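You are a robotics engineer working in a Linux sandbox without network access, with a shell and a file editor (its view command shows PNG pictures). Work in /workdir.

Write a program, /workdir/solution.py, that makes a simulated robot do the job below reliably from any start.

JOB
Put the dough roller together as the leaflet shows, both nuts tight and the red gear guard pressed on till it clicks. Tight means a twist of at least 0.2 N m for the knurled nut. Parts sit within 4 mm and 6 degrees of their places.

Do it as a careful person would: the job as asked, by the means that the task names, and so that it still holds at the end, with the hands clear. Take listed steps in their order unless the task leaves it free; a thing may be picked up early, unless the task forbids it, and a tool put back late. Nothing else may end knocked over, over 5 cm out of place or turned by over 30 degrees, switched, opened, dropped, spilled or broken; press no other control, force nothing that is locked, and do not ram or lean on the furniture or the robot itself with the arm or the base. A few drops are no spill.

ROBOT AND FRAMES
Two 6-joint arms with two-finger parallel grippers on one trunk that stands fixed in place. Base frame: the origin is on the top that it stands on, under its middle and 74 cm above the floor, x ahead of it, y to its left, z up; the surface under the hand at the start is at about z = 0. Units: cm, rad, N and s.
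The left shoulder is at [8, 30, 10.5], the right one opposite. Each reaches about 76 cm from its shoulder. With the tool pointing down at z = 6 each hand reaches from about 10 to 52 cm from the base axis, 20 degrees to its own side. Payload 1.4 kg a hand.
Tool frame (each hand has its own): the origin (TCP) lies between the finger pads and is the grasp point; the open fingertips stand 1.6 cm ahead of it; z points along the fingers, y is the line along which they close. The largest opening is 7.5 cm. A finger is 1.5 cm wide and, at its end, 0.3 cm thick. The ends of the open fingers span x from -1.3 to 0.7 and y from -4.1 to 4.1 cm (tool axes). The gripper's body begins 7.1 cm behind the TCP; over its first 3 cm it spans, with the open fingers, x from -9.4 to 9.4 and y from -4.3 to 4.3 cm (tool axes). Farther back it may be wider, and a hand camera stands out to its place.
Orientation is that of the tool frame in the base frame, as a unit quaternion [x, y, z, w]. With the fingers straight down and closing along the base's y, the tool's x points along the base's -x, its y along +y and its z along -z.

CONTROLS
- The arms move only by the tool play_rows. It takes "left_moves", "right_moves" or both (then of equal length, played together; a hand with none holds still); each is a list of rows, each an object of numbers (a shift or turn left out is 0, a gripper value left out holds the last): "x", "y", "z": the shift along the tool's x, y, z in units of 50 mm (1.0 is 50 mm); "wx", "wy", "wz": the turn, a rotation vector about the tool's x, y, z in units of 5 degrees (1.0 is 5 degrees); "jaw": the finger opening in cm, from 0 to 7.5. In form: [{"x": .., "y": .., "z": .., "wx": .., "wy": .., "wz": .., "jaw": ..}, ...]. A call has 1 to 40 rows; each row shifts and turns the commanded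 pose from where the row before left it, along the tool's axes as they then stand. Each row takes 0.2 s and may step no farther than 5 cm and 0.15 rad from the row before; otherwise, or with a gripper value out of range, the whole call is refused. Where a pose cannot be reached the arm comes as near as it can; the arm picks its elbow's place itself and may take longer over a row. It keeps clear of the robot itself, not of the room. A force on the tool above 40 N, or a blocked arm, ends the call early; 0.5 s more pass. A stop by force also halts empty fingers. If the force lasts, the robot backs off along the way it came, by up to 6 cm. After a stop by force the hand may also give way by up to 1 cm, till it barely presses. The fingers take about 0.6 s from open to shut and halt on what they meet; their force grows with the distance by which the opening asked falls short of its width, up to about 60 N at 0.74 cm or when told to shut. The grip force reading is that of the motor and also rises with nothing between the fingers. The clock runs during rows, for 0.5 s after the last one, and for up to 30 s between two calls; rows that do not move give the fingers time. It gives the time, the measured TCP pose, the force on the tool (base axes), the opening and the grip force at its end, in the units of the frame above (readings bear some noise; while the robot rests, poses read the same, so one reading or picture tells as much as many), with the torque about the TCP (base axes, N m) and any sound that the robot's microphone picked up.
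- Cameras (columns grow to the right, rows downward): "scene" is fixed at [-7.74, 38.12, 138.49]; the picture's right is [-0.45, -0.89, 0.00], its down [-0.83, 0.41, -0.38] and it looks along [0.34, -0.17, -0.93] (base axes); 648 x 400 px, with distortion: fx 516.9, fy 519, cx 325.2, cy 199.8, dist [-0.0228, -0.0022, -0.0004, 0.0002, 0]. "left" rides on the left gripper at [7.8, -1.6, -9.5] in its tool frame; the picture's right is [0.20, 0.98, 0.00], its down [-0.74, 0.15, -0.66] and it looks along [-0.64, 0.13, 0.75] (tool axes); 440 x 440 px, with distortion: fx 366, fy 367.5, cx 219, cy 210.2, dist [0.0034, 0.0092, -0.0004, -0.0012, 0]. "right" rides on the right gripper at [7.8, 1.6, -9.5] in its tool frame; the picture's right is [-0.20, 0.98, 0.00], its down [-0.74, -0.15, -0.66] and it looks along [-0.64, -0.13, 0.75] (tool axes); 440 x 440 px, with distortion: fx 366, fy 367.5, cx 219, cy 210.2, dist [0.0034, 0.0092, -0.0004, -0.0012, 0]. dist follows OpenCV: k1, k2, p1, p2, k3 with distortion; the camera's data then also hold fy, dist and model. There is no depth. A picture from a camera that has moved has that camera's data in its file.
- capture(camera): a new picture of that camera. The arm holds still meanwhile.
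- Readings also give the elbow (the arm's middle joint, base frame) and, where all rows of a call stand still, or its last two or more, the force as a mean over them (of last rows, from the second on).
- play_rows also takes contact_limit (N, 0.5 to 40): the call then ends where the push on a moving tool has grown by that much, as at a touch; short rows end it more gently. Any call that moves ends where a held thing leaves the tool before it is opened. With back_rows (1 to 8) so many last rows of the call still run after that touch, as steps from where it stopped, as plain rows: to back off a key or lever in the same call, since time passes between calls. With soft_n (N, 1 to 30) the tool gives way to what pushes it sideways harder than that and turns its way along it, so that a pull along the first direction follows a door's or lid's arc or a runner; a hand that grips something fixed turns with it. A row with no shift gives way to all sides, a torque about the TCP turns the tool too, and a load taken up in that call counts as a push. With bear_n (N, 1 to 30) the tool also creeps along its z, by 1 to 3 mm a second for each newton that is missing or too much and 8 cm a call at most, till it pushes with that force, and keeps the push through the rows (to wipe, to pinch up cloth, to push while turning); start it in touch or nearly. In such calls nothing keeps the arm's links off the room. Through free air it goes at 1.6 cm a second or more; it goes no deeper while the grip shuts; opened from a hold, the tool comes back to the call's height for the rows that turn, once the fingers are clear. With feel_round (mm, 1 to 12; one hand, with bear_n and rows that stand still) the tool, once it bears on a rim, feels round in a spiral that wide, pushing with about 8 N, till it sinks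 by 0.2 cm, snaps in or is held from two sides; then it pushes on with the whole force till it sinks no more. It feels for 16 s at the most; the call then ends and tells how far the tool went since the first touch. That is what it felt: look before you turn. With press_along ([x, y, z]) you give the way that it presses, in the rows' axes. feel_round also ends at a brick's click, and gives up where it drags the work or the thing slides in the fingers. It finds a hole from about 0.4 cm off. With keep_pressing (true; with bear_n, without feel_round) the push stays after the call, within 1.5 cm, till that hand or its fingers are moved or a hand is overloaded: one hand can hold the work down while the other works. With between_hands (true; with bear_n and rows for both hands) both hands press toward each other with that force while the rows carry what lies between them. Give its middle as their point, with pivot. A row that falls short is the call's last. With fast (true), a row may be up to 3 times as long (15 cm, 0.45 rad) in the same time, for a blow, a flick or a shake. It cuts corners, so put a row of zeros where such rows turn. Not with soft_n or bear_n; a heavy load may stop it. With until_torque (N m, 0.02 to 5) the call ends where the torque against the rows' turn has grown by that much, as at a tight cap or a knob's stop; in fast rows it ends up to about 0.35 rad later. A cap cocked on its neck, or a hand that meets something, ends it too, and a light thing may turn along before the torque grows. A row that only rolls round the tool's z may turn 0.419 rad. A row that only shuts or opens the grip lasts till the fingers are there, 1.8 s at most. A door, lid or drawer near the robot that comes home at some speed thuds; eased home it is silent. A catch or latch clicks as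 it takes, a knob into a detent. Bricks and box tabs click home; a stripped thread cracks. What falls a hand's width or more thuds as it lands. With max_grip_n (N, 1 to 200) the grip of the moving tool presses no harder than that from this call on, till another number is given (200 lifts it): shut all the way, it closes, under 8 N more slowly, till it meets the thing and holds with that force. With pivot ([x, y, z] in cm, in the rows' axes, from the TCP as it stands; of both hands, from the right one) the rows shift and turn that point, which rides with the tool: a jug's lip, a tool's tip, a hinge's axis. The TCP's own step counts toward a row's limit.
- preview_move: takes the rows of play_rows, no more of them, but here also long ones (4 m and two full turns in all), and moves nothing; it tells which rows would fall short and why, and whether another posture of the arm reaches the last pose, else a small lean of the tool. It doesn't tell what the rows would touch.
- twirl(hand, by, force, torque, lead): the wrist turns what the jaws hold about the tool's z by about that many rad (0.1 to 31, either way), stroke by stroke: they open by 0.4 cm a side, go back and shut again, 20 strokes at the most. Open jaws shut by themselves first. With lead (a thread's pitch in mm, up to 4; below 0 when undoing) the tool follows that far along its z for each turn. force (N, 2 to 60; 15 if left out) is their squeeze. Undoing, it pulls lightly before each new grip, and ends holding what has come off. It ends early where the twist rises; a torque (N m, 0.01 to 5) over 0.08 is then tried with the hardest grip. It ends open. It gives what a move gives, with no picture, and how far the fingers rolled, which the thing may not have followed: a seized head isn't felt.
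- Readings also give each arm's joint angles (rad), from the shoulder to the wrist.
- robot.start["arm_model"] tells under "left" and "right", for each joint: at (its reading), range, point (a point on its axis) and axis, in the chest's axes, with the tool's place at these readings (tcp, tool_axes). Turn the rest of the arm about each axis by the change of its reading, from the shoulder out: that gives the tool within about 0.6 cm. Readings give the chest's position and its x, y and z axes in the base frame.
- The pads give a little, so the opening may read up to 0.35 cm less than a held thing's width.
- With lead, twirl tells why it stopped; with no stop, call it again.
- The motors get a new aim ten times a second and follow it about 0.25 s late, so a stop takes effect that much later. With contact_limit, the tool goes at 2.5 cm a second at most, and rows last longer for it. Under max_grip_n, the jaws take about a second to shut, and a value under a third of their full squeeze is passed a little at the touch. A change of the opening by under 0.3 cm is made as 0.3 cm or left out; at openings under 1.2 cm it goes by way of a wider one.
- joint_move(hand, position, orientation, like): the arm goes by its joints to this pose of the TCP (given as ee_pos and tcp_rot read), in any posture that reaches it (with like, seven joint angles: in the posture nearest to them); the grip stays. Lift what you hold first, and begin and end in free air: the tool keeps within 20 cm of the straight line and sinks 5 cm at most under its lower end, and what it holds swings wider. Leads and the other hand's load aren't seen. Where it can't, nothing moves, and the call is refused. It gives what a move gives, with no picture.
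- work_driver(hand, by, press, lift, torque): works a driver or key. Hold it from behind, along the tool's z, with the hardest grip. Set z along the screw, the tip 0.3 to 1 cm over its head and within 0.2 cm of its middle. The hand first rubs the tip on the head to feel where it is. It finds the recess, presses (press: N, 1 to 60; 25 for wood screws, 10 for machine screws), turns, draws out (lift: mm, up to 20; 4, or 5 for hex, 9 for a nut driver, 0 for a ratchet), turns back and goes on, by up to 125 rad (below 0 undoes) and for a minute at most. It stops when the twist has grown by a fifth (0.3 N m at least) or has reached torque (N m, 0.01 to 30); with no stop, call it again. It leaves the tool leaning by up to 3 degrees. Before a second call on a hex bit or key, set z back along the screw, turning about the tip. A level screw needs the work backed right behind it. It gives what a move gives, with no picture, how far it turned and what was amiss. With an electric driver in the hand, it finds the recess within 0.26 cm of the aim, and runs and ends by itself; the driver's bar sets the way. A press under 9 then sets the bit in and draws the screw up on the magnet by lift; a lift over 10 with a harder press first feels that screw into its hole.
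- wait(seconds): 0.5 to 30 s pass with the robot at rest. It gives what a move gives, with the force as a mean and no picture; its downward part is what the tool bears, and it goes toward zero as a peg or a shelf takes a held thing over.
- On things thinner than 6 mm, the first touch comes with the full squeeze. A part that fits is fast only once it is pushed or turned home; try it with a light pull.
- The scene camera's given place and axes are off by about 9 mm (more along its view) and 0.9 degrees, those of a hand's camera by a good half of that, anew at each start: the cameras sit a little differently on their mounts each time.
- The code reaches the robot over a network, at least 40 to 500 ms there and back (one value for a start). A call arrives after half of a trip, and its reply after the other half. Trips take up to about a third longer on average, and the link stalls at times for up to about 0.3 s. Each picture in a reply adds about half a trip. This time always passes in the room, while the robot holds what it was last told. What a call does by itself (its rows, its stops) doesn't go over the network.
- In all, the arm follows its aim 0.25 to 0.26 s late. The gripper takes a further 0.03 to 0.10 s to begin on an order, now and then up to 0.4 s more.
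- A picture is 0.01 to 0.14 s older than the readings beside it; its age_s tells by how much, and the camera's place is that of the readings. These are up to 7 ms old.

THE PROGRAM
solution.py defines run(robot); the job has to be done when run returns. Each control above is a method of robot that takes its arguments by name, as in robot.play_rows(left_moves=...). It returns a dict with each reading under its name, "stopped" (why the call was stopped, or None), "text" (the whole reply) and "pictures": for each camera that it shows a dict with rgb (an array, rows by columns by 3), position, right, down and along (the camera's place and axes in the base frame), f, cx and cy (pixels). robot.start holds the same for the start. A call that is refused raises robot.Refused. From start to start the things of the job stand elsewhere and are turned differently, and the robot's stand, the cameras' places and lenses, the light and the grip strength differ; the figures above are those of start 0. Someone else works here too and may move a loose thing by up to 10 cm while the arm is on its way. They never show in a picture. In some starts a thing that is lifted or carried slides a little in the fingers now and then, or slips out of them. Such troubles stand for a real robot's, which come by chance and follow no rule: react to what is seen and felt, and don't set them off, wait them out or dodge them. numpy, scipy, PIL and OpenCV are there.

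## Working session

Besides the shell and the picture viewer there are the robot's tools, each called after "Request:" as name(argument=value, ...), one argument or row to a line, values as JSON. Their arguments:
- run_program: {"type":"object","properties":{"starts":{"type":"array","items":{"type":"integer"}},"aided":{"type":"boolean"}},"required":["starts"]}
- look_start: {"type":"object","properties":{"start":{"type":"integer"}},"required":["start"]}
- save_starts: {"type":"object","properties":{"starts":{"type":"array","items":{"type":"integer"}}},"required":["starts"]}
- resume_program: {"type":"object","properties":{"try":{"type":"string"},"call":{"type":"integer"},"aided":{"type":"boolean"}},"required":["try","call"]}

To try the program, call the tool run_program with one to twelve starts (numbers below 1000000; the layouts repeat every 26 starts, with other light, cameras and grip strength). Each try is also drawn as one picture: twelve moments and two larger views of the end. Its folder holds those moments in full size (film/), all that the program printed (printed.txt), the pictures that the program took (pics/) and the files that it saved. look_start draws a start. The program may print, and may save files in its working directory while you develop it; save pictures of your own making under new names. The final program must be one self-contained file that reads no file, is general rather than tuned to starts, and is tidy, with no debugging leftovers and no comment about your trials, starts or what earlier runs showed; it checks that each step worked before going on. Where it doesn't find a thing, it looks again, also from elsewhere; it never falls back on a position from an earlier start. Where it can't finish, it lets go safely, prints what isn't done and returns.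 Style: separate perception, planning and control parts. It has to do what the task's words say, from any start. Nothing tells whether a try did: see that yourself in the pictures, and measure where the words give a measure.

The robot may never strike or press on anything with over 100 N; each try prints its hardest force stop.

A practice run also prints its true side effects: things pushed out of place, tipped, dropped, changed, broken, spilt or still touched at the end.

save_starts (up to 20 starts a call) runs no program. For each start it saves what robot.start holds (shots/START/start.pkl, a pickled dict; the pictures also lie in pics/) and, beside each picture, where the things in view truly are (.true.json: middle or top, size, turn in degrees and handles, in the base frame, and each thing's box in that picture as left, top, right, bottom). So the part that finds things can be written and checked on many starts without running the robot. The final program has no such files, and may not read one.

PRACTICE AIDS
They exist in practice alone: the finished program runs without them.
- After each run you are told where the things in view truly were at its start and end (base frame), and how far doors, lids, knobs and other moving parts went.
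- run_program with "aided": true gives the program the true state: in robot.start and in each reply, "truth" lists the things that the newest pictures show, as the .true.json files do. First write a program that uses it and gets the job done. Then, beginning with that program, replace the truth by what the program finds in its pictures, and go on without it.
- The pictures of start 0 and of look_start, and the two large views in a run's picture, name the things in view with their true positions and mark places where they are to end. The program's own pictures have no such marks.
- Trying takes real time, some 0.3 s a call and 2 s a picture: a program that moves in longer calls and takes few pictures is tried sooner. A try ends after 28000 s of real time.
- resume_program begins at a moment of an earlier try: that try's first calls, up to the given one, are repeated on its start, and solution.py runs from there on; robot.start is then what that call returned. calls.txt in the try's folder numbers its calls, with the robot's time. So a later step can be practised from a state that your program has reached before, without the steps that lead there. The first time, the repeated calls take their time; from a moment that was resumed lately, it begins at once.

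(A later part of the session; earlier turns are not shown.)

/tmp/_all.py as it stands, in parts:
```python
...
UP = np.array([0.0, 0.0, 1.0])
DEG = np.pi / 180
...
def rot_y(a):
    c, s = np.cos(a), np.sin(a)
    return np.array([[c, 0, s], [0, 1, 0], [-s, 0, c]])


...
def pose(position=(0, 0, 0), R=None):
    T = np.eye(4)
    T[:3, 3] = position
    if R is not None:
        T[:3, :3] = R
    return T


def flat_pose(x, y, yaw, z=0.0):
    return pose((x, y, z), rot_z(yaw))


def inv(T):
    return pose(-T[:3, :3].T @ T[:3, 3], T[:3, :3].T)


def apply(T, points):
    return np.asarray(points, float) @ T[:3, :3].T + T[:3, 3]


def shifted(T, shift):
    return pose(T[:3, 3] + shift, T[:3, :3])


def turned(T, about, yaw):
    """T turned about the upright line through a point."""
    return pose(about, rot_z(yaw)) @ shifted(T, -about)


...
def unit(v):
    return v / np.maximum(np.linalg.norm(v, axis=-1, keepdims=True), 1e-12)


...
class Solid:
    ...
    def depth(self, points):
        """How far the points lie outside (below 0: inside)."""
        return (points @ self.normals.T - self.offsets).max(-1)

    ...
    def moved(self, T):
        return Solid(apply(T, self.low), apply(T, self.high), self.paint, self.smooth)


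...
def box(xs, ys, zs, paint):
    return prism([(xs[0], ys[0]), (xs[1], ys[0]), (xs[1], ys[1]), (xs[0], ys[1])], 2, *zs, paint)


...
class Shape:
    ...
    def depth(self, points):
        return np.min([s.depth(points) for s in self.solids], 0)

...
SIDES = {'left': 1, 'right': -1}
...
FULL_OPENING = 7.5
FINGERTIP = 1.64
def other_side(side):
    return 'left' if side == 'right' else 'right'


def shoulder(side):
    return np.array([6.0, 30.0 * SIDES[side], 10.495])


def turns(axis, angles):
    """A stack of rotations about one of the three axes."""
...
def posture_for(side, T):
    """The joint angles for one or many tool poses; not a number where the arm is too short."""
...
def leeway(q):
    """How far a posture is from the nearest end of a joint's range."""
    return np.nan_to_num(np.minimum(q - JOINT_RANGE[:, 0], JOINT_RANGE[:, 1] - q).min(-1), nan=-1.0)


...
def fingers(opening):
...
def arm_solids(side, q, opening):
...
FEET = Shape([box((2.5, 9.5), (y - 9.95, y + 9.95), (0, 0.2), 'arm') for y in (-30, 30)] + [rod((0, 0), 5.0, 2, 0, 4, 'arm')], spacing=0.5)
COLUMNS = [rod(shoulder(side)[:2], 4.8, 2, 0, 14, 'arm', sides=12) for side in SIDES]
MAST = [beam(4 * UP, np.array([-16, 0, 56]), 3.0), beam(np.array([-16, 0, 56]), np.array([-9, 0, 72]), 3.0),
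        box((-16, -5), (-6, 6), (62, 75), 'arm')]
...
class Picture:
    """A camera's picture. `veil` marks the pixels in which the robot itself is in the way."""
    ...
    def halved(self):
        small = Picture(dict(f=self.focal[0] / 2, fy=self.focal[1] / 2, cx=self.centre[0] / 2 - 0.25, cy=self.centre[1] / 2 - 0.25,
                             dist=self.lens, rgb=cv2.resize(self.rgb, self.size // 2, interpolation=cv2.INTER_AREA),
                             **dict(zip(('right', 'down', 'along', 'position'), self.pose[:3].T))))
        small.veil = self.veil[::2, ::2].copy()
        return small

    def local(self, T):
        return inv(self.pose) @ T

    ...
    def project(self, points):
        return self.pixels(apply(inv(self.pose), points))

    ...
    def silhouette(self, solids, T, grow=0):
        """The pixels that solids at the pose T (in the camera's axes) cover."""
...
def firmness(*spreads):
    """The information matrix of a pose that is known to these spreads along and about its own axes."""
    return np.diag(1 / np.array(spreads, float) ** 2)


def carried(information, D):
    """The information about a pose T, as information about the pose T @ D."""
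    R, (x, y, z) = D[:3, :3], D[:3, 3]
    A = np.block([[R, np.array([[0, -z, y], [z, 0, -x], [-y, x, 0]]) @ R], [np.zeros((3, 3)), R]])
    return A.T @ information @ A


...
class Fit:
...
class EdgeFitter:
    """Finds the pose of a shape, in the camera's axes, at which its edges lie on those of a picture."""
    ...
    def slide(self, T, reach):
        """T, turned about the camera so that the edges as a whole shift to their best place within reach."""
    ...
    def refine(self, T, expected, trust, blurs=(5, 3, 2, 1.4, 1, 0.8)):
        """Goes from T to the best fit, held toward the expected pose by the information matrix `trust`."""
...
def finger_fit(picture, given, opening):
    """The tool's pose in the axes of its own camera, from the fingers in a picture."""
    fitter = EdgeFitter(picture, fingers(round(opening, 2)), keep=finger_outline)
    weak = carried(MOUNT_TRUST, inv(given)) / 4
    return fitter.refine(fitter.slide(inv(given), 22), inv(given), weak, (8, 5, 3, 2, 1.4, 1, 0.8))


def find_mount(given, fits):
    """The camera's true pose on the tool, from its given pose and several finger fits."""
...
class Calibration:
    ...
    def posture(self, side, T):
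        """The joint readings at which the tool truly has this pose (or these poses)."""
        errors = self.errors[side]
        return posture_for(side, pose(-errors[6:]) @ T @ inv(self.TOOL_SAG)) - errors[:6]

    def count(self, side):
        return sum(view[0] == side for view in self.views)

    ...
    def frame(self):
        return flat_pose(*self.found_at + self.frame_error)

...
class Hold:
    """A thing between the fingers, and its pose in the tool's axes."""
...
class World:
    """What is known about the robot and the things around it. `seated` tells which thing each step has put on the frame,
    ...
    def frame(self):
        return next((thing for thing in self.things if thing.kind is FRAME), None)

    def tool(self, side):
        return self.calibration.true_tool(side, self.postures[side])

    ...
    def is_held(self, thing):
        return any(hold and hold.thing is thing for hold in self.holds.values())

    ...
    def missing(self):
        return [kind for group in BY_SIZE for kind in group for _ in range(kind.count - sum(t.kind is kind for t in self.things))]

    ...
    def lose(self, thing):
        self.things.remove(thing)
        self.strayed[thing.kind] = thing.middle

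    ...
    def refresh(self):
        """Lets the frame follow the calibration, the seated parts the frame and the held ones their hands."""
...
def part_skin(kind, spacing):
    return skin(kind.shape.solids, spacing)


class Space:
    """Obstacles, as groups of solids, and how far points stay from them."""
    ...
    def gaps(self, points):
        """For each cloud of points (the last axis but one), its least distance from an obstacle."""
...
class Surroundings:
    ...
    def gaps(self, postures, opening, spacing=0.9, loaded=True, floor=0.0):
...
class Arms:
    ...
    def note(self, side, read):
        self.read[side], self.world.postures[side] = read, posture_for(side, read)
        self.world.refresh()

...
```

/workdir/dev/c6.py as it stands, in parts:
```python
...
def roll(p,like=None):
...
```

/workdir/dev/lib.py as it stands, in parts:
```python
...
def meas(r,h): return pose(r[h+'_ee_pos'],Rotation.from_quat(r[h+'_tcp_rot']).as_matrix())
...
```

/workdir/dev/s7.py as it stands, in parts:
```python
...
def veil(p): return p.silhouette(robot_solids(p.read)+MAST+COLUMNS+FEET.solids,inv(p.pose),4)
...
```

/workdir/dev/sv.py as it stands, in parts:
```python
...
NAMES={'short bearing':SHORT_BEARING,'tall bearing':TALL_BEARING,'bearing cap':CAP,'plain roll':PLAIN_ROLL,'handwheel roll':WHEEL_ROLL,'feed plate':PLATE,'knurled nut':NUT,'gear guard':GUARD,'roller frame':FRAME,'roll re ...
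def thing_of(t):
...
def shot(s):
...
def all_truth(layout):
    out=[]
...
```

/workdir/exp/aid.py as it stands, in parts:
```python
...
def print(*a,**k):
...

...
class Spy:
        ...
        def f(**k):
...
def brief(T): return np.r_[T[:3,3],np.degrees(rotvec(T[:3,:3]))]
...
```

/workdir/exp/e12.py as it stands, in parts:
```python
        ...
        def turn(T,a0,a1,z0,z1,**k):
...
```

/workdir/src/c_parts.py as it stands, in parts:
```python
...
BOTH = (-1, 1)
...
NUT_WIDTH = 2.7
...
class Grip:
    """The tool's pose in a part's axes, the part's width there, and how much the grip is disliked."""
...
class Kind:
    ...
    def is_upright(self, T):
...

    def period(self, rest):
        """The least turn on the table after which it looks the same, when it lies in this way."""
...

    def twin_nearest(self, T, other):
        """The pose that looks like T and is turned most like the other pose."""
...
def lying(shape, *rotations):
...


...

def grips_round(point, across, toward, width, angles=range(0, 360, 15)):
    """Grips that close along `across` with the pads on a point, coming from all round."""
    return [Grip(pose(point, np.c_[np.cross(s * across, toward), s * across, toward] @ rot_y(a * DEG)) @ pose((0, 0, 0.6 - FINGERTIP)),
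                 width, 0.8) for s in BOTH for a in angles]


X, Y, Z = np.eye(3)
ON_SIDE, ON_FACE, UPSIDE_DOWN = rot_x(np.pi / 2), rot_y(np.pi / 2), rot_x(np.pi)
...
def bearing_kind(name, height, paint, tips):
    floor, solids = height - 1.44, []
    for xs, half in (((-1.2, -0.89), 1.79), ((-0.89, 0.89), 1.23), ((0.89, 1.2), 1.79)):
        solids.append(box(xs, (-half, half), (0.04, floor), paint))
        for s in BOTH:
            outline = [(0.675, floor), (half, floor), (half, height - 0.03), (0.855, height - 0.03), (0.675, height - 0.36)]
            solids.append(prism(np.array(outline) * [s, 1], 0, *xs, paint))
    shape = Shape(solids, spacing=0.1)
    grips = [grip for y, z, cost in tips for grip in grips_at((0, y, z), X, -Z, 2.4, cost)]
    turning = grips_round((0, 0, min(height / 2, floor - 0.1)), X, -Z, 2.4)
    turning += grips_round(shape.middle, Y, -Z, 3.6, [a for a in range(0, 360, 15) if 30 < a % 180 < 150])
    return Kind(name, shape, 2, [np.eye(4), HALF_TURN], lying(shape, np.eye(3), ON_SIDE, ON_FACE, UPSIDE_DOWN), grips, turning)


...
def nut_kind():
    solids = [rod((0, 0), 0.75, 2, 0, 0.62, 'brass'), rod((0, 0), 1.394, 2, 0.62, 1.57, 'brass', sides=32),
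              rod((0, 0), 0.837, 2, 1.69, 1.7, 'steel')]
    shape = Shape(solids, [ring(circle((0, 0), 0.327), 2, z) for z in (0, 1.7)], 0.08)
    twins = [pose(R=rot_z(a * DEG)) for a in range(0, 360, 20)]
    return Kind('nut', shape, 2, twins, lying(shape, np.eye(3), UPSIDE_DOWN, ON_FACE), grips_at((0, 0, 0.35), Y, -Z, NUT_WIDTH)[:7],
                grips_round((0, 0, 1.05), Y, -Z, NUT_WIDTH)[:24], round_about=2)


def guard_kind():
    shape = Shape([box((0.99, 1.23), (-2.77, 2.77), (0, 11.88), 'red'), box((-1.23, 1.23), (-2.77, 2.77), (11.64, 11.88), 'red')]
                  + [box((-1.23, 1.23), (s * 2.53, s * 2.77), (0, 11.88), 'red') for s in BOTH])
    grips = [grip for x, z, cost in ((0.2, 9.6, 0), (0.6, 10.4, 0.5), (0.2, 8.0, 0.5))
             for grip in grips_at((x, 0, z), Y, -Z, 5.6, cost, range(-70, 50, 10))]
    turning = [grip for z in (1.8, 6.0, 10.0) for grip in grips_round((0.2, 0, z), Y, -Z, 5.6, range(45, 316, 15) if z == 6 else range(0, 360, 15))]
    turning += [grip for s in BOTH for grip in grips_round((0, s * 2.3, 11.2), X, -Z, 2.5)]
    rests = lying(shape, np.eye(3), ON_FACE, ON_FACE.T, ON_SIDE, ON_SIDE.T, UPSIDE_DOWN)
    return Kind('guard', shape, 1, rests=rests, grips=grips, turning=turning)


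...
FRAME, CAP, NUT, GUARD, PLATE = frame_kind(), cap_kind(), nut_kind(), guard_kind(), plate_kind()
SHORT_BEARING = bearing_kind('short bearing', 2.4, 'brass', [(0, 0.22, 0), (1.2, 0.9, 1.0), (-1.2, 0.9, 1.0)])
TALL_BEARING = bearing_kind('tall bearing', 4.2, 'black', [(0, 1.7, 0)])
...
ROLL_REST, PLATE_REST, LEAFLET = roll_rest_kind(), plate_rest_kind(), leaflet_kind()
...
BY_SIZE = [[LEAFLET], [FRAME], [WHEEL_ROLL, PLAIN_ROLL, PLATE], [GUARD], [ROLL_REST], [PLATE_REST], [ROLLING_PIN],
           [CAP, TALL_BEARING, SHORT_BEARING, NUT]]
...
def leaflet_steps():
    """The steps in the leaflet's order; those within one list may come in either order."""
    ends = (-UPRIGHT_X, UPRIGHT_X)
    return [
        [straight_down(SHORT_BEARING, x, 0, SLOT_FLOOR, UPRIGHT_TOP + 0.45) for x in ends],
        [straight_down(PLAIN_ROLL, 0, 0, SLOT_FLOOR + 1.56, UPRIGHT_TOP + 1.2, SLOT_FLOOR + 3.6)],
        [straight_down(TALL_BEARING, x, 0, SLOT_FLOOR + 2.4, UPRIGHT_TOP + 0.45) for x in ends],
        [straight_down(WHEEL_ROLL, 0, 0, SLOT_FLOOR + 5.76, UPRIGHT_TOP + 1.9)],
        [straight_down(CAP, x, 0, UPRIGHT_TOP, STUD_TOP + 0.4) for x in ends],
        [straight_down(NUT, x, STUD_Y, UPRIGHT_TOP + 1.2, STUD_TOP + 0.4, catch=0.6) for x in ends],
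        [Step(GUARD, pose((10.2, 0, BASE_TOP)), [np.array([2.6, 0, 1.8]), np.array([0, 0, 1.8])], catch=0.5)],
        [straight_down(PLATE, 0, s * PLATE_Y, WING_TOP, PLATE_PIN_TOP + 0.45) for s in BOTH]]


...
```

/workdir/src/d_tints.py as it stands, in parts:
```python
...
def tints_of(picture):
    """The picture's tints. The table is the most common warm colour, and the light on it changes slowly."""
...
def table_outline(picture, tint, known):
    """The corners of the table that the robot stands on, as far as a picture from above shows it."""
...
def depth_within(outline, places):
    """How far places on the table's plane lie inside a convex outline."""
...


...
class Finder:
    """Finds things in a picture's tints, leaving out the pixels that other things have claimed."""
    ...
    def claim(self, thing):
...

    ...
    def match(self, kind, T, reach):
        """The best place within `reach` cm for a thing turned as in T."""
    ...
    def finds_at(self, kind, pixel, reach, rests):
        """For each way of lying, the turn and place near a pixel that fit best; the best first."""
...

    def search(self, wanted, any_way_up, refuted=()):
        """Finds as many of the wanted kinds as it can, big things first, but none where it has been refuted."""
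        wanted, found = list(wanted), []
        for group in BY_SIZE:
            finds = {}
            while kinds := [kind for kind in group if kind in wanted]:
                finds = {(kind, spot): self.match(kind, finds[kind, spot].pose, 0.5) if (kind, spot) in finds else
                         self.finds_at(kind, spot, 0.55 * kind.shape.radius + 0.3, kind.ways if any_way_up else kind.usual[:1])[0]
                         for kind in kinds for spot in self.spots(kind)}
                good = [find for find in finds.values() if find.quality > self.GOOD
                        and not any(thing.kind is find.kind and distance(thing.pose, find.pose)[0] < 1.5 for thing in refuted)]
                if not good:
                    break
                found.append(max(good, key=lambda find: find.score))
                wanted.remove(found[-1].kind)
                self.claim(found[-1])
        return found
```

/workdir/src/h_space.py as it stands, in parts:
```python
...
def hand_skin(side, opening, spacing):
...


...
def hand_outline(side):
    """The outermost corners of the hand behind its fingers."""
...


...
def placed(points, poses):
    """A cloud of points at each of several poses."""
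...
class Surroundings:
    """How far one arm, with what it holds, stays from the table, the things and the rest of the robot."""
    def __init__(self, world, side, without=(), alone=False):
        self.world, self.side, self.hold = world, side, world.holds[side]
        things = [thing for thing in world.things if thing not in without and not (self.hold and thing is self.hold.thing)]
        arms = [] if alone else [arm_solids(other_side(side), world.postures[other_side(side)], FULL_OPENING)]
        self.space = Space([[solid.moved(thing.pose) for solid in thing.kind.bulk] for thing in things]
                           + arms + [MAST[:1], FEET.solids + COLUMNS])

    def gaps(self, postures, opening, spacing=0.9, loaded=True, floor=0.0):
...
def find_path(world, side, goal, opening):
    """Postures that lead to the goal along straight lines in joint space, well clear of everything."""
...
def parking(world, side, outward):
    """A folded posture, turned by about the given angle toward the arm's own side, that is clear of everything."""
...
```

```bash
cd /workdir
sed -i 's/UPRIGHT_TOP + 1.2, SLOT_FLOOR + 3.6)/UPRIGHT_TOP + 1.2, SLOT_FLOOR + 4.6)/' src/c_parts.py
python - <<'EOF'
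p='src/c_parts.py'; s=open(p).read()
old=s[s.index("def grips_round("):s.index("X, Y, Z = np.eye(3)")]
new='''def grips_round(point, across, toward, width, angles=(37.5, 52.5)):
    """Grips that close along `across` with the pads on a point, at these angles from `toward` and its quarter turns."""
    return [Grip(pose(point, np.c_[np.cross(s * across, toward), s * across, toward] @ rot_y((a + quarter) * DEG))
                 @ pose((0, 0, 0.6 - FINGERTIP)), width, 0.8) for s in BOTH for a in angles for quarter in range(0, 360, 90)]


'''
s=s.replace(old,new)
s=s.replace('''    turning = grips_round((0, 0, min(height / 2, floor - 0.1)), X, -Z, 2.4)
    turning += grips_round(shape.middle, Y, -Z, 3.6, [a for a in range(0, 360, 15) if 30 < a % 180 < 150])
''','''    turning = grips_round((0, 0, min(height / 2, floor - 0.1)), X, -Z, 2.4) + grips_round(shape.middle, Y, -Z, 3.6)
''')
s=s.replace("grips_round((0, 0, 1.05), Y, -Z, NUT_WIDTH)[:24]","grips_round((0, 0, 1.05), Y, -Z, NUT_WIDTH)[:8]")
s=s.replace('''grips_round((0.2, 0, z), Y, -Z, 5.6, range(45, 316, 15) if z == 6 else range(0, 360, 15))]
    turning += [grip for s in BOTH for grip in grips_round((0, s * 2.3, 11.2), X, -Z, 2.5)]''','''grips_round((0.2, 0, z), Y, -Z, 5.6, range(0, 90, 15))]
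    turning += [grip for s in BOTH for grip in grips_round((0, s * 2.3, 11.2), X, -Z, 2.5, range(0, 90, 15))]''')
open(p,'w').write(s)

p='src/d_tints.py'; s=open(p).read()
s=s.replace('''    def search(self, wanted, any_way_up, refuted=()):
        """Finds as many of the wanted kinds as it can, big things first, but none where it has been refuted."""''','''    def search(self, wanted, tumbled, refuted=()):
        """Finds as many of the wanted kinds as it can, big things first, but none where it has been refuted.
        The tumbled kinds may lie any way up."""''')
s=s.replace("kind.ways if any_way_up else kind.usual[:1]","kind.ways if kind in tumbled else kind.usual[:1]")
open(p,'w').write(s)
EOF
cat > src/g_sight.py <<'EOF'


# ======================================================================================
# Perception: keeping what is known up to date
# ======================================================================================

def size_rank(thing):
    return next(rank for rank, group in enumerate(BY_SIZE) if thing.kind in group)


class Overview:
    """The table as the fixed camera has shown it. Where an arm is in the way, an earlier picture fills in."""

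    def __init__(self, world, shot):
        self.world, self.picture, self.refuted = world, Picture(shot), []
        self.tint, self.known = np.zeros(self.picture.rgb.shape, np.float32), np.zeros(self.picture.veil.shape, bool)
        self.register()
        self.add(shot)

    def robot_solids(self):
        world = self.world
        arms = [arm_solids(side, world.postures[side] + world.calibration.errors[side][:6], world.openings[side]) for side in SIDES]
        return sum(arms + [hold.thing.bulk for hold in world.holds.values() if hold], MAST)

    def register(self):
        """Corrects the camera's given pose by where the robot's feet show."""
        picture, given = self.picture, inv(self.picture.pose)
        fitter = EdgeFitter(picture, FEET)
        picture.veil = picture.silhouette(self.robot_solids(), given)
        T = fitter.slide(given, 22)
        picture.veil = picture.silhouette(self.robot_solids(), T)
        trust = carried(firmness(0.6, 0.6, 0.9, 0.01, 0.01, 0.01), given)
        picture.pose = inv(fitter.refine(T, given, trust, (3, 2, 1.4, 1, 0.8)).pose)

    def add(self, shot):
        picture = Picture(shot)
        picture.pose = self.picture.pose
        picture.veil = picture.silhouette(self.robot_solids() + COLUMNS + FEET.solids, inv(picture.pose), 4)
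        fresh = picture.veil == 0
        self.tint[fresh], self.known[fresh] = tints_of(picture)[fresh], True
        self.world.outline = table_outline(picture, self.tint, self.known)
        grid = np.array([(x, y, 0) for x in range(-4, 72, 2) for y in range(-90, 91, 2)], float)
        out = np.min([np.linalg.norm(grid[:, :2] - shoulder(side)[:2], axis=1) for side in SIDES], 0)
        self.world.spots = grid[(out > 8) & (out < 62) & (depth_within(self.world.outline, grid) > 1)]

    def forget(self, thing):
        """Drops what the pictures showed of a thing, as it is about to be elsewhere."""
        self.known[self.picture.silhouette(thing.bulk, inv(self.picture.pose), 4) > 0] = False

    def shows(self, places):
        """Which places on the table have been seen, with nothing in front of them."""
        self.picture.veil = self.picture.silhouette([solid for thing in self.world.things if thing.kind is not LEAFLET
                                                     for solid in thing.bulk], inv(self.picture.pose), 2) | ~self.known
        return self.picture.shows(self.picture.project(places))

    def take_stock(self):
        """Strikes off the things that the pictures no longer bear out, and searches for the missing ones."""
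        world = self.world
        finder = Finder(self.picture, self.tint, self.known, world.outline)
        for thing in world.seated.values():
            finder.claim(thing)
        for thing in sorted(world.things, key=size_rank):
            if thing not in world.seated.values() and not world.is_held(thing):
                here, near = (finder.match(thing.kind, thing.pose, reach) for reach in (0.8, 3))
                least = max(Finder.GOOD, 0.75 * near.quality) if thing.kind is FRAME or not thing.exact else 0
                if here.seen > 0.5 and here.quality < least:
                    world.lose(thing)
                else:
                    finder.claim(thing)
        for find in finder.search(world.missing(), world.strayed, self.refuted):
            world.add(find.kind, find.pose)


class Sight:
    """Takes pictures and measures things in them."""

    FOUND = 0.4

    def __init__(self, robot, world, arms):
        self.robot, self.world, self.arms = robot, world, arms
        self.overview = Overview(world, robot.start['pictures']['scene'])
        self.given, self.mounts, self.finger_shots = {}, {}, {side: [] for side in SIDES}
        for side in SIDES:
            picture = Picture(robot.start['pictures'][side])
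            self.given[side] = inv(arms.read[side]) @ picture.pose
            self.learn_mount(side, picture)

    def overlook(self):
        self.overview.add(self.robot.capture(camera='scene')['pictures']['scene'])

    def learn_mount(self, side, picture):
        self.finger_shots[side].append(finger_fit(picture, self.given[side], self.world.openings[side]))
        self.mounts[side] = find_mount(self.given[side], self.finger_shots[side])

    def look(self, side):
        picture = Picture(self.robot.capture(camera=side)['pictures'][side])
        self.arms.note(side, picture.pose @ inv(self.given[side]))
        if not self.world.holds[side] and len(self.finger_shots[side]) < 8 and self.world.openings[side] > 3:
            self.learn_mount(side, picture)
        picture.side = side
        picture.pose = self.world.tool(side) @ self.mounts[side]
        picture.veil = picture.silhouette(fingers(round(self.world.openings[side], 1)).solids, inv(self.mounts[side]), 3)
        picture.veil[385:] = 1
        return picture

    def finder(self, picture):
        small = picture.halved()
        return Finder(small, tints_of(small), small.veil == 0, self.world.outline)

    def fitter(self, picture, thing):
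        """An edge fitter for a thing, which leaves out what other things hide of it."""
        eye, reach = picture.pose[:3, 3], thing.kind.shape.radius
        way, screens = thing.middle - eye, []
        for other in self.world.things:
            along = np.clip((other.middle - eye) @ way / (way @ way), 0, 1)
            if other is not thing and other.exact and np.linalg.norm(eye + along * way - other.middle) < reach + other.kind.shape.radius:
                screens.append((other.kind.shape, picture.local(other.pose)))
        return EdgeFitter(picture, thing.kind.shape, screens)

    def frame_in(self, picture):
        """Measures the frame and learns from it where the hand is. Returns the frame's pose as this picture has it,
        or as it was known if the picture does not show it well."""
        world, side = self.world, picture.side
        fitter, T = self.fitter(picture, world.frame), picture.local(world.frame.pose)
        for loose in (False, True)[world.calibration.count(side) < 3:]:
            if loose:
                fit = fitter.refine(fitter.slide(T, 70), T, firmness(2, 2, 2, 0.1, 0.1, 0.1), (8, 6, 4, 3, 2, 1.4, 1, 0.8))
            else:
                fit = fitter.refine(T, T, firmness(0.4, 0.4, 0.4, 0.02, 0.02, 0.02))
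            if fit.support > self.FOUND and fit.count > 150:
                world.calibration.add(side, world.postures[side], self.mounts[side] @ fit.pose, fit.information)
                world.frame.exact = True
                world.refresh()
                picture.pose = world.tool(side) @ self.mounts[side]
                return picture.pose @ fit.pose
        return world.frame.pose

    def held_in(self, picture):
        """Checks how the held part sits between the fingers, and follows it if it has slid. Returns whether it was found."""
        hold, mount = self.world.holds[picture.side], self.mounts[picture.side]
        fitter, T = self.fitter(picture, hold.thing), inv(mount) @ hold.pose
        trust = carried(firmness(0.4, 0.05, 0.3, 0.01, 0.1, 0.01), hold.pose)
        best = fitter.refine(T, T, firmness(*[1e-5] * 6), (0.8,))
        for start, blurs in ((T, (3, 2, 1.4, 1, 0.8)), (fitter.slide(T, 40), (6, 4, 3, 2, 1.4, 1, 0.8))):
            fit = fitter.refine(start, T, trust, blurs)
            if fit.support > max(0.35, best.support + 0.03):
                best, hold.pose = fit, hold.thing.kind.twin_nearest(mount @ fit.pose, hold.pose)
        self.world.refresh()
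        return best.support > 0.3

    def rest_fit(self, picture, thing, T, slant=0.02, reach=0):
        """The fit of a thing that lies about at the pose T, give or take a slant."""
        fitter, start = self.fitter(picture, thing), picture.local(T)
        trust = carried(firmness(1.5, 1.5, 0.4 + 4 * slant, slant, slant, 0.2), pose(R=T[:3, :3]))
        return fitter.refine(fitter.slide(start, reach) if reach else start, start, trust, (6, 4, 3, 2, 1.4, 1, 0.8))

    def thing_in(self, picture, thing, reach=0):
        """Measures a thing near where it is thought to be. Returns whether it was found."""
        fit = self.rest_fit(picture, thing, thing.pose, reach=reach)
        if fit.support > self.FOUND:
            thing.pose, thing.exact = thing.kind.twin_nearest(picture.pose @ fit.pose, thing.pose), True
        return fit.support > self.FOUND

    def recognise(self, picture, finder, thing):
        """Finds out how a loose thing lies, by its paint and its edges. Returns whether it was found."""
        kind, trials = thing.kind, []
        finds = finder.finds_at(kind, finder.picture.project(thing.middle), 2.5, kind.ways if kind.grips else kind.usual)
        for find in finds:
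            if find.quality > 0.3 and find.score > 0.6 * finds[0].score:
                middle = apply(find.pose, kind.shape.middle)
                for yaw in (0, np.pi)[:1 + (len(kind.twins) == 1 and kind.round_about is None or not kind.is_upright(find.pose))]:
                    for slant in (0.02, 0.15):
                        fit = self.rest_fit(picture, thing, turned(find.pose, middle, yaw), slant)
                        trials.append((fit.support + 0.5 * find.score / finds[0].score - 0.3 * slant, fit))
        fit = max(trials, key=lambda trial: trial[0], default=(0, Fit(None)))[1]
        if fit.support > self.FOUND:
            thing.pose, thing.exact = picture.pose @ fit.pose, True
            finder.claim(thing)
        return fit.support > self.FOUND

    def recognise_around(self, side, target):
        """Measures a loose part and what lies close to it. Returns whether the part was found."""
        picture, near = self.look(side), Space([target.bulk])
        finder = self.finder(picture)
        for thing in sorted(self.world.things, key=size_rank):
            if thing is not target and thing.kind is not LEAFLET and near.gaps(apply(thing.pose, part_skin(thing.kind, 1.5))) < Space.FAR:
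                if thing.exact:
                    finder.claim(thing)
                elif finder.match(thing.kind, thing.pose, 0).seen > 0.6:
                    self.recognise(picture, finder, thing)
        was_exact = target.exact and target.lowest > 2.5 and self.thing_in(picture, target, 20)
        return was_exact or self.recognise(picture, finder, target)

    def search_with(self, side):
        """Searches a hand's view for the missing things. Returns which of the table's spots it showed."""
        picture, world = self.look(side), self.world
        finder = self.finder(picture)
        for thing in world.things:
            finder.claim(thing)
        finder.picture.veil = np.uint8(finder.scores['known'] == 0)
        for find in finder.search([kind for kind in world.missing() if kind.grips or kind is FRAME], world.missing()):
            if find.seen > 0.4:
                world.add(find.kind, find.pose)
        near = np.linalg.norm(world.spots - picture.pose[:3, 3], axis=1) < 60
        return near & finder.picture.shows(finder.picture.project(world.spots), 15)

    def off_seat(self, side, step, thing):
        """Looks for a part at a step's seat. Returns its pose in the seat's axes, or None if it is not to be seen there."""
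        picture = self.look(side)
        seat = self.frame_in(picture) @ step.seat
        thing.pose = shifted(seat, UP * self.world.slack.get(step, 0))
        return inv(seat) @ thing.pose if self.thing_in(picture, thing) else None
EOF
```

```text
(no output)
```

```bash
cd /workdir
python - <<'EOF'
p='src/g_sight.py'; s=open(p).read()
old=s[s.index("        kind, trials = thing.kind, []"):s.index("        if fit.support > self.FOUND:\n            thing.pose, thing.exact = picture.pose @ fit.pose, True")]
new='''        kind, fit, best = thing.kind, Fit(thing.pose), 0
        finds = finder.finds_at(kind, finder.picture.project(thing.middle), 2.5, kind.ways)
        for find in finds:
            if find.quality > 0.3 and find.score > 0.6 * finds[0].score:
                for yaw, slant in itertools.product(np.arange(0, kind.period(find.pose), np.pi), (0.02, 0.15)):
                    trial = self.rest_fit(picture, thing, turned(find.pose, apply(find.pose, kind.shape.middle), yaw), slant)
                    T = picture.pose @ trial.pose
                    merit = trial.support + 0.5 * finder.match(kind, T, 0.1).score / finds[0].score - 0.3 * slant + 0.03 * kind.is_upright(T)
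                    if merit > best:
                        fit, best = trial, merit
'''
s=s.replace(old,new)
s=s.replace('''        was_exact = target.exact and target.lowest > 2.5 and self.thing_in(picture, target, 20)
        return was_exact or self.recognise(picture, finder, target)''','''        return target.exact and self.thing_in(picture, target, 20) or self.recognise(picture, finder, target)''')
open(p,'w').write(s)
p='src/h_space.py'; s=open(p).read()
s=s.replace('''        things = [thing for thing in world.things if thing not in without and not (self.hold and thing is self.hold.thing)]
        arms = [] if alone else [arm_solids(other_side(side), world.postures[other_side(side)], FULL_OPENING)]
        self.space = Space([[solid.moved(thing.pose) for solid in thing.kind.bulk] for thing in things]
                           + arms + [MAST[:1], FEET.solids + COLUMNS])
''','''        things = [thing.bulk for thing in world.things if thing not in without and not (self.hold and thing is self.hold.thing)]
        arms = [] if alone else [arm_solids(other_side(side), world.postures[other_side(side)], FULL_OPENING)]
        self.space = Space(things + arms + [MAST[:1], FEET.solids + COLUMNS])
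''')
open(p,'w').write(s)
EOF
cat > src/i_grips.py <<'EOF'


# ======================================================================================
# Planning: grips, and stops on the table where no single grip will do
# ======================================================================================

APPROACH = 3.2
TIGHT_GAP, EASY_GAP = 0.8, 1.8


def backed_off(T, distance=APPROACH):
    """The tool drawn back upward, along the faces of the fingers."""
    return shifted(T, distance * unit(UP - T[2, 1] * T[:3, 1]))


def opened(width, gap):
    return min(FULL_OPENING, width + gap)


@functools.lru_cache(20)
def turning_grips(kind):
    """Those of a kind's turning grips in which it stays clear of the palm and the camera."""
    return [grip for grip in kind.turning if all(
        kind.shape.depth(apply(grip.pose, hand_skin(side, round(opened(grip.width, EASY_GAP), 1), 0.9))).min() > 0.3 for side in SIDES)]


@dataclass(eq=False)
class Hop:
    """One carry of a thing, toward a step's seat or to it: the thing's pose before and after, as the grip takes it,
    and the cost of all the carries that it needs."""
    thing: Thing
    step: Step
    side: str
    grip: Grip
    start: np.ndarray
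    goal: np.ndarray
    final: bool
    cost: float


class GripPlanner:
    """Finds the cheapest chain of carries that brings a thing to a step's seat. The places of a chain are where the
    thing is, its seat, and stops on the table. Each has a pose in which the thing is taken and one in which it is left;
    they differ where it is left aslant, to settle by itself."""

    START, SEAT = 0, 1
    TAKE, LEAVE = 0, 1
    HOP_COST, DEAD_END = 2.5, 100.0

    def __init__(self, world, thing, step, dislike, must_stop=False):
        self.world, self.thing, self.step, self.kind, self.must_stop = world, thing, step, thing.kind, must_stop
        self.upright = self.kind.is_upright(thing.pose)
        self.grips = [(side, grip) for side in SIDES for grip in self.kind.grips + ([] if self.upright else turning_grips(self.kind))]
        self.grips += [(side, Grip(inv(hold.pose), hold.width, 0.0)) for side, hold in world.holds.items() if hold and hold.thing is thing]
        self.dislike = np.array([self.HOP_COST + grip.cost + dislike(side, grip) for side, grip in self.grips])
        self.around = {side: Surroundings(world, side, [thing], alone=True) for side in SIDES}
        self.twins, self.checked = np.array(self.kind.twins), set()
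        self.seat_way = [world.frame.pose[:3, :3] @ shift for shift in step.way]
        self.places = np.array([[thing.pose] * 2, [world.frame.pose @ step.seat] * 2])
        self.costs = np.full((2, 2, len(self.grips), len(self.twins)), np.inf)
        self.costs[self.SEAT, self.LEAVE] = self.reach_costs(self.places[1:, 0], self.seat_way)[0]
        if world.is_held(thing):
            self.costs[self.START, self.TAKE, -1, 0] = 0
            self.checked.add((self.START, self.TAKE, len(self.grips) - 1, 0))
        else:
            self.costs[self.START, self.TAKE] = self.reach_costs(self.places[:1, 0], [APPROACH * UP], min(0, thing.lowest))[0]

    def reach_costs(self, poses, way, floor=0.0):
        """For each of the thing's poses, each grip and each twin, how awkward it is for the arm; infinite if impossible."""
        tools = poses[:, None, None] @ (self.twins[None] @ np.array([grip.pose for _, grip in self.grips])[:, None])
        costs = np.full(tools.shape[:3], np.inf)
        for side in SIDES:
            out = np.linalg.norm(tools[..., :2, 3] - shoulder(side)[:2], axis=-1)
            likely = np.array([name == side for name, _ in self.grips])[:, None] & (tools[..., 2, 2] < 0.1) & (out < 72)
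            likely[likely] = (tools[likely][:, 2, :3] @ hand_outline(side).T).min(-1) + tools[likely][:, 2, 3] > floor + 0.3
            T = tools[likely]
            postures = np.array([self.world.calibration.posture(side, pose(shift) @ T) for shift in [0 * UP] + way])
            room, stretched = leeway(postures).min(0), np.maximum(0, 40 * DEG - postures[0, :, 2]) / (20 * DEG)
            cost = 4 * np.maximum(0, 0.2 - room) + 2 * T[:, 2, 1] ** 2 + stretched ** 2
            costs[likely] = np.where(room > 0.045, cost + (np.maximum(0, np.abs(out[likely] - 30) - 10) / 20) ** 2, np.inf)
        return costs

    def is_clear(self, place, action, index, twin):
        """Whether the hand has room to take or leave the thing at a place."""
        side, grip = self.grips[index]
        T = self.places[place, action] @ self.twins[twin] @ grip.pose
        tools = [T, backed_off(T, APPROACH / 2), backed_off(T)]
        if place == self.SEAT:
            tools = [T] + [shifted(T, share * shift) for shift in self.seat_way for share in (0.5, 1)]
        postures = self.world.calibration.posture(side, np.array(tools))
        if leeway(postures).min() < 0.02:
            return False
        floor = min(0, self.thing.lowest) if place == self.START else 0
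        gaps = self.around[side].gaps(postures, opened(grip.width, TIGHT_GAP), 0.35, loaded=False, floor=floor - 0.2)
        return gaps.min() > (0.08 if place == self.SEAT else 0.15)

    def add_stops(self, count):
        """Adds free places on the table at which the thing can be put down and gripped anew."""
        random, shape, spots = np.random.default_rng(len(self.places)), self.kind.shape, self.world.spots
        rests = self.kind.rests[:1] if self.upright else self.kind.rests[:1] * 3 + self.kind.rests
        slants = [np.eye(3)] + ([] if self.upright or shape.radius > 5 else [turn(s * 15 * DEG) for turn in (rot_x, rot_y) for s in BOTH])
        pairs = np.array([[rest] + lying(shape, slant @ rest[:3, :3]) for rest in rests for slant in slants])
        spots = spots[depth_within(self.world.outline, spots) > shape.radius + 5]
        stops = np.array([flat_pose(*spot[:2], random.uniform(-np.pi, np.pi)) @ pairs[random.integers(len(pairs))]
                          for spot in spots[random.integers(len(spots), size=4 * count)]])
        stops = stops[self.around['left'].space.gaps(placed(part_skin(self.kind, 1.5), stops[:, 0])) >= 2.5][:count]
        if len(stops):
            take = self.reach_costs(stops[:, self.TAKE], [APPROACH * UP])
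            leave = self.reach_costs(stops[:, self.LEAVE], [APPROACH * UP]) if len(slants) > 1 else take
            way = sum(np.linalg.norm(stops[:, 0, :2, 3] - end[:2, 3], axis=1) for end in self.places[:2, 0]) / 100
            self.places = np.vstack([self.places, stops])
            self.costs = np.vstack([self.costs, np.stack([take, leave + way[:, None, None]], 1)])

    def cheapest(self, costs):
        """The cheapest chain, clear or not, as its cost and its carries (grip, from place, to place). One that does
        not get to the seat costs DEAD_END more."""
        take, leave = costs[:, self.TAKE] + self.dislike, costs[:, self.LEAVE]
        onward = [self.DEAD_END * (np.arange(len(take)) != self.SEAT)]
        for _ in range(3):
            onward.append(np.minimum(onward[-1], (take + (leave + onward[-1][:, None]).min(0)).min(1)))
        place, total, chain = self.START, None, []
        for ahead in onward[::-1]:
            options = take[place] + leave + ahead[:, None]
            if self.must_stop and not chain:
                options[self.SEAT] = np.inf
            to, index = np.unravel_index(options.argmin(), options.shape)
            chain.append((index, place, to))
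            place, total = to, total or options.min()
            if to == self.SEAT or total >= self.DEAD_END:
                break
        return total, chain

    def first_hop(self):
        """The first carry of the cheapest chain for which the hand has room throughout."""
        least = self.costs.min(-1)
        while True:
            total, chain = self.cheapest(least)
            if not np.isfinite(total):
                return None
            uses = [(place, action, index, self.costs[place, action, index].argmin())
                    for index, *places in chain for action, place in enumerate(places)]
            for use in uses:
                if use not in self.checked and not self.is_clear(*use):
                    self.costs[use] = np.inf
                    least[use[:3]] = self.costs[use[:3]].min()
                    break
                self.checked.add(use)
            else:
                start, goal = (self.places[place, action] @ self.twins[twin] for place, action, _, twin in uses[:2])
                return Hop(self.thing, self.step, *self.grips[uses[0][2]], start, goal, uses[1][0] == self.SEAT, total)


def best_hop(planners):
    """The best first carry that any of the planners finds, looking for stops on the table only if they are needed."""
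    for count, good_enough in ((0, 2 * GripPlanner.HOP_COST + 0.8), (200, 12.0), (600, np.inf)):
        for planner in planners if count else ():
            planner.add_stops(count)
        hop = min(filter(None, (planner.first_hop() for planner in planners)), key=lambda hop: hop.cost, default=None)
        if hop and hop.cost < good_enough:
            break
    return hop


def widest_opening(world, side, thing, T, width):
    """How far the fingers may be open on their way down to the tool pose T."""
    postures = world.calibration.posture(side, np.array([T, backed_off(T, APPROACH / 2)]))
    around = Surroundings(world, side, [thing], alone=True)
    for gap in (EASY_GAP, (EASY_GAP + TIGHT_GAP) / 2):
        if leeway(postures).min() > 0 and around.gaps(postures, opened(width, gap), 0.35, floor=-1).min() > 0.3:
            return opened(width, gap)
    return opened(width, TIGHT_GAP)


def lifted_gaps(thing, others, heights):
    """How far a thing stays from others when it is lifted by each of the heights."""
    poses = [shifted(thing.pose, UP * height) for height in heights]
    return Space([other.bulk for other in others if other is not thing]).gaps(placed(part_skin(thing.kind, 0.5), poses))


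def lying_on(world, thing):
    """A loose part that would come along or fall if the thing were lifted."""
    return next((other for other in world.loose() if lifted_gaps(thing, [other], np.arange(0.7, 4, 0.3)).min() < -0.12), None)


def lift_to_clear(world, thing):
    """How far a thing has to be lifted straight up to be free of the frame and all else."""
    heights = np.arange(APPROACH - 0.3, 10)
    return heights[(lifted_gaps(thing, world.things, heights) > 0.35).argmax()]


def circling(world, side, nut, T, place):
    """The tool's poses round a nut's axis, clockwise from T, and at which of them the arm can be."""
    tools = np.array([turned(T, place, a) for a in np.arange(60) * -6 * DEG])
    postures = world.calibration.posture(side, tools)
    fine = leeway(postures) > 0.05
    if fine.any():
        around = Surroundings(world, side, [nut], alone=True)
        fine[fine] = around.gaps(postures[fine], opened(NUT_WIDTH, TIGHT_GAP), 0.5, loaded=False) > 0.15
    return tools, fine


def longest_stroke(world, side, nut):
    """The tool's poses, counted from the nut's place, for the longest clockwise stroke that a grip allows."""
    best, best_score, place = [], -np.inf, nut.pose[:3, 3]
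    for grip in NUT.grips:
        tools, fine = circling(world, side, nut, pose(place) @ grip.pose, place)
        for first in np.flatnonzero(fine & ~np.roll(fine, 1)):
            count = np.roll(fine, -first).argmin()
            if count - 2 * grip.cost > best_score:
                best, best_score = pose(-place) @ np.roll(tools, -first, 0)[:count], count - 2 * grip.cost
    return best
EOF
cat > dev/plan.py <<'EOF'
from sv import *
def world_of(s,quiet=True):
    """the true layout, with tilted plates laid flat"""
    p=shot(s); w=World(); w.postures={h:posture_for(h,meas(p.read,h)) for h in SIDES}; w.openings={h:7.5 for h in SIDES}
    o=Overview(w,p.read['pictures']['scene']); f=Finder(o.picture,o.tint,o.known,w.outline).search([LEAFLET],())
    for t in all_truth(s):
        if t['name'] in NAMES: th=thing_of(t); w.add(th.kind,th.pose)
    if f: w.add(LEAFLET,f[0].pose)
    w.outline=np.array([[-12,-80],[80,-80],[80,80],[-12,80]],float) if 0 else w.outline
    w.postures={h:parking(w,h,55*DEG) for h in SIDES}; return w
if __name__=='__main__':
  for s in map(int,sys.argv[1:]):
    w=world_of(s); t0=time.time(); line=f'{s:2d} '; tp=0
    for group in leaflet_steps():
        todo=list(group); n=0
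        while todo:
            th=w.loose(todo[0].kind); n+=1
            if not th: line+=' none'; break
            hop=best_hop([GripPlanner(w,t,st,lambda *a:0) for t in th for st in todo])
            if hop is None or hop.cost>100 or n>6: line+=' FAIL '+todo[0].kind.name+(' take' if hop is None else ' seat'); break
            th,st=hop.thing,hop.step
            line+=f' {hop.side[0].upper()}{hop.cost-2.5:.1f}'; h=hop.side; t1=time.time()
            try:
                for o in SIDES:
                    if o!=h: w.postures[o]=parking(w,o,55*DEG)
                q=w.calibration.posture(h,backed_off(hop.start@hop.grip.pose)); p=find_path(w,h,q,opened(hop.grip.width,.8)); w.postures[h]=q; w.holds[h]=Hold(th,inv(hop.grip.pose),hop.grip.width)
                T=shifted(hop.goal@hop.grip.pose,w.frame.pose[:3,:3]@st.way[0] if hop.final else UP*APPROACH)
                q=w.calibration.posture(h,T); p2=find_path(w,h,q,hop.grip.width); w.postures[h]=q
            except Setback: line+=' NOPATH'+('2' if w.holds[h] else '1'); w.postures[h]=parking(w,h,55*DEG)
            tp+=time.time()-t1; w.holds[h]=None; th.pose=hop.goal
            if hop.final:
                w.seated[st]=th; w.refresh(); todo.remove(st)
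                if st.kind is NUT: line+='s%d'%max(len(longest_stroke(w,x,th)) for x in SIDES)
        line+=' |'
    print(line,f' {time.time()-t0:.0f}s paths {tp:.0f}s',flush=True)
EOF
mv src/j_arms.py src/k_job.py old/; cd dev; (python plan.py $(seq 0 2 25) > /tmp/p0.txt 2>&1 &  python plan.py $(seq 1 2 25) > /tmp/p1.txt 2>&1; wait); cat /tmp/p0.txt /tmp/p1.txt | sort -n
```

```text
 0  L0.3 R2.6 | L0.4 | L0.5 R3.2 L0.3 | L0.4 | L0.3 L1.0 | L0.2s42 L0.2s41 | L3.6 L0.3 | L0.4 R6.0 L0.0 |  44s paths 34s
 1  R3.0 L0.1 R7.1 L0.2 | L0.5 | L0.2 L0.5 | L0.6 | L0.3 L1.2 | L0.2s42 L0.4s33 | L0.9 | L0.8 L8.9 L0.1 |  59s paths 48s
 2  L0.4 FAIL short bearing take | L0.4 | L0.2 R0.6 | L0.1 | R0.6 L3.2 | L0.2s42 L0.5s30 | L5.8 L0.9 | L0.4 R0.4 |  28s paths 23s
 3  L0.1 R5.7 L0.1 | L0.4 | L0.2 L0.3 | L0.7 | L0.2 L0.4 | L0.2s42 L1.5s43 | L4.2 | L0.0 L1.6 |  36s paths 29s
 4  L0.1 L0.5 | L3.6 L0.4 | L0.3 L0.7 | L3.5 L0.1 | L0.5 R4.1 L0.7 | L3.1s41 none | L1.3 | L0.2 L3.2 |  20s paths 16s
 5  L2.5 L3.7 | L1.1 | R5.6 L2.5 R12.0 L4.5 | L0.8 | L1.7 L5.7 L2.8 | L2.6s19 L4.7s12 | FAIL guard seat | R3.7 L0.6 FAIL plate seat |  15s paths 7s
 6  L0.2 L8.8 L0.3 | L3.7 L0.4 | L0.4 L3.4 | L0.7 | R3.5 L0.5 R6.3 L0.6 | L0.3s43 FAIL nut take | L0.6 | L0.0 L2.7 |  24s paths 16s
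 7  R0.1 R0.4 | L1.1 | R0.4 R0.4 | L1.0 | R0.5 R0.6 | R0.2s40 R1.3s43 | R1.3 | R0.0 R0.0 |  18s paths 15s
 8  R0.2 R4.9 | L0.4 | R0.2 R0.7 | L0.1 | R0.2 L0.8 | L0.2s41 L0.3s41 | L3.9 L0.7 | R0.3 L1.2 |  15s paths 10s
 9  R0.3 R0.4 | R4.5 R0.4 | R0.2 R0.3 | R1.9 | R0.3 R1.4 | R0.2s41 R0.3s42 | L3.5 R0.3 | R0.0 R0.6 |  32s paths 24s
10  L2.3 R3.4 L0.3 | L0.4 | L0.3 L1.2 | L0.4 | L1.4 R3.6 L0.7 | L0.2s41 L0.5s31 | L4.6 L1.0 | R1.3 R3.7 |  15s paths 11s
11  L0.1 R8.7 L0.6 | L0.6 | L0.3 L4.6 L0.7 | L1.1 | L0.5 L0.8 | L0.2s41 L0.5s34 | FAIL guard seat | L0.0 L1.3 |  19s paths 16s
12  L0.2 R3.6 L0.6 | L0.4 | L0.2 L4.8 | L0.1 | L0.3 R3.6 L0.9 | L0.2s41 L2.7s27 | L0.9 | R1.1 L1.7 |  27s paths 23s
13  L0.3 L0.3 | L0.7 | L0.2 L0.2 | L1.2 | L0.3 L0.4 | L0.2s41 L0.7s41 | L0.4 | L0.3 L1.8 |  19s paths 16s
14  R0.2 R0.3 | L0.4 | R0.2 none | L0.3 | R0.3 FAIL cap take | R0.3s41 L0.4s41 | FAIL guard take | R0.2 R0.3 |  22s paths 18s
15  L0.2 L0.3 | L0.5 | L0.2 L0.2 | L0.8 | L0.2 L0.4 | L0.2s41 L0.2s41 | L1.3 | L1.4 L3.1 |  26s paths 24s
16  L0.1 L1.0 | L0.4 | L0.3 R1.1 | L0.1 | L0.2 R1.2 | L0.2s41 L0.4s40 | L0.9 | R0.4 R1.1 |  14s paths 11s
17  L0.1 L0.3 | L0.4 | L2.5 FAIL tall bearing take | L0.6 | L0.2 L0.3 | L0.3s41 L0.5s41 | L0.4 | L0.1 L0.9 |  26s paths 21s
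18  R0.1 R5.4 R0.1 | R0.7 | R0.3 R0.7 | R1.3 | R0.2 R0.3 | R0.2s41 FAIL nut take | R1.1 | R0.0 R1.4 |  20s paths 10s
19  L0.3 R3.4 L0.3 | L3.8 | L0.4 L3.3 L0.6 | L5.7 | L0.4 L1.0 | R6.9 L1.0s25 FAIL nut take | FAIL guard take | L0.5 L1.1 |  22s paths 17s
20  R0.1 FAIL short bearing take | L0.4 | R0.2 R0.3 | L0.2 | R0.3 R0.9 | R0.3s42 none | L3.6 R0.4 | R0.0 R0.3 |  12s paths 9s
21  L1.1 R3.4 L0.6 | L0.4 | R1.0 R4.9 L0.3 | L0.2 | L0.7 none | L0.3s41 L1.3s27 | L1.0 | R0.9 R1.2 |  16s paths 12s
22  L0.2 L0.7 | L0.6 | L0.2 L1.2 | L0.1 | L0.3 R3.2 L0.3 | L0.2s41 L1.3s41 | L0.6 | L1.3 R3.1 |  16s paths 13s
23  R1.2 R1.7 | R1.2 | R1.5 none | R2.1 | R1.1 R1.1 | R2.5s20 R3.3s20 | FAIL guard seat | R0.6 FAIL plate seat |  13s paths 7s
24  R0.5 FAIL short bearing take | L0.4 | R0.3 R8.4 L0.3 | L0.4 | L0.3 R0.5 | L0.2s41 L0.4s41 | none | R0.1 L1.2 |  16s paths 12s
25  L0.1 L0.3 | L0.4 | R1.0 R1.2 | L0.3 | L0.3 L0.4 | L0.2s41 L0.5s36 | L7.7 L0.7 | L0.0 L4.2 |  49s paths 45s
```

```bash
cd /workdir/dev; cat > plan2.py <<'EOF'
from plan import *
def diagnose(w,th,st):
    P=GripPlanner(w,th,st,lambda *a:0); ok=np.argwhere(np.isfinite(P.costs[0,0])); 
    print('  at',brief(th.pose)[[0,1,2,5]].round(1),'r',[round(float(np.linalg.norm(th.middle[:2]-shoulder(h)[:2])),1) for h in SIDES],'kin ok',len(ok),'of',P.costs[0,0].size)
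    best=[]
    for i,t in ok:
        side,g=P.grips[i]; T=th.pose@P.twins[t]@g.pose; q=w.calibration.posture(side,np.array([T,backed_off(T,1.6),backed_off(T)])); A=P.around[side]
        best.append((A.gaps(q,opened(g.width,.8),.35,False,-.2).min(),i,t,q))
    for gap,i,t,q in sorted(best,key=lambda b:-b[0])[:1]:
        side,g=P.grips[i]; out=[]
        for o in w.things+['robot','self']:
            if o is th: continue
            A=Surroundings(w,side,[th],alone=True); A.space=Space([FEET.solids+COLUMNS,MAST[:1]] if o=='robot' else [[box((900,901),(0,1),(0,1),'')]] if o=='self' else [o.bulk]); x=A.gaps(q,opened(g.width,.8),.35,False,-5 if o!='self' else -.2).min()
            if x<.6: out.append((o if isinstance(o,str) else o.kind.name,round(float(x),2)))
        print('   best gap',round(gap,2),side,out)
if __name__=='__main__':
  for s,kind in [(2,SHORT_BEARING),(6,NUT),(14,CAP),(14,GUARD),(17,TALL_BEARING),(18,NUT),(19,NUT),(19,GUARD),(20,SHORT_BEARING),(24,SHORT_BEARING)]:
    w=world_of(s); st=[x for g in leaflet_steps() for x in g if x.kind is kind][0]; print(s,kind.name)
    for th in w.loose(kind):
        if GripPlanner(w,th,st,lambda *a:0).first_hop() is None:
            P=GripPlanner(w,th,st,lambda *a:0); P.add_stops(200)
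            if P.first_hop() is None: diagnose(w,th,st)
EOF
python plan2.py
```

```text
2 short bearing
  at [  58.2   -5.7    0.  -170. ] r [63.2, 57.6] kin ok 0 of 168
6 nut
14 cap
14 guard
  at [ 60.1   6.9   0.  110. ] r [58.8, 65.5] kin ok 0 of 144
17 tall bearing
18 nut
19 nut
  at [74.5 25.   0.1 69. ] r [68.7, 87.8] kin ok 0 of 252
19 guard
20 short bearing
  at [  11.3  -36.9    0.  -111. ] r [67.1, 8.7] kin ok 44 of 168
   best gap -3.09 right [('frame', -3.09), ('tall bearing', -3.09), ('cap', -3.09), ('short bearing', -3.09), ('tall bearing', -3.09), ('cap', -3.09), ('plain roll', -3.09), ('handwheel roll', -3.09), ('plate', -3.09), ('plate', -3.09), ('nut', -3.09), ('guard', -3.09), ('roll rest', -3.09), ('plate rest', -3.09), ('leaflet', -3.09), ('robot', -3.09), ('self', -3.09)]
24 short bearing
  at [ 14.6 -31.5   0.  132. ] r [62.1, 8.7] kin ok 56 of 168
   best gap -1.6 right [('frame', -1.6), ('tall bearing', -1.6), ('cap', -1.6), ('short bearing', -1.6), ('tall bearing', -1.6), ('cap', -1.6), ('plain roll', -1.6), ('handwheel roll', -1.6), ('plate', -1.6), ('plate', -1.6), ('nut', -1.6), ('nut', -1.6), ('plate rest', -1.6), ('roll rest', -1.6), ('rolling pin', -1.6), ('leaflet', -1.6), ('robot', -1.6), ('self', -1.6)]
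```

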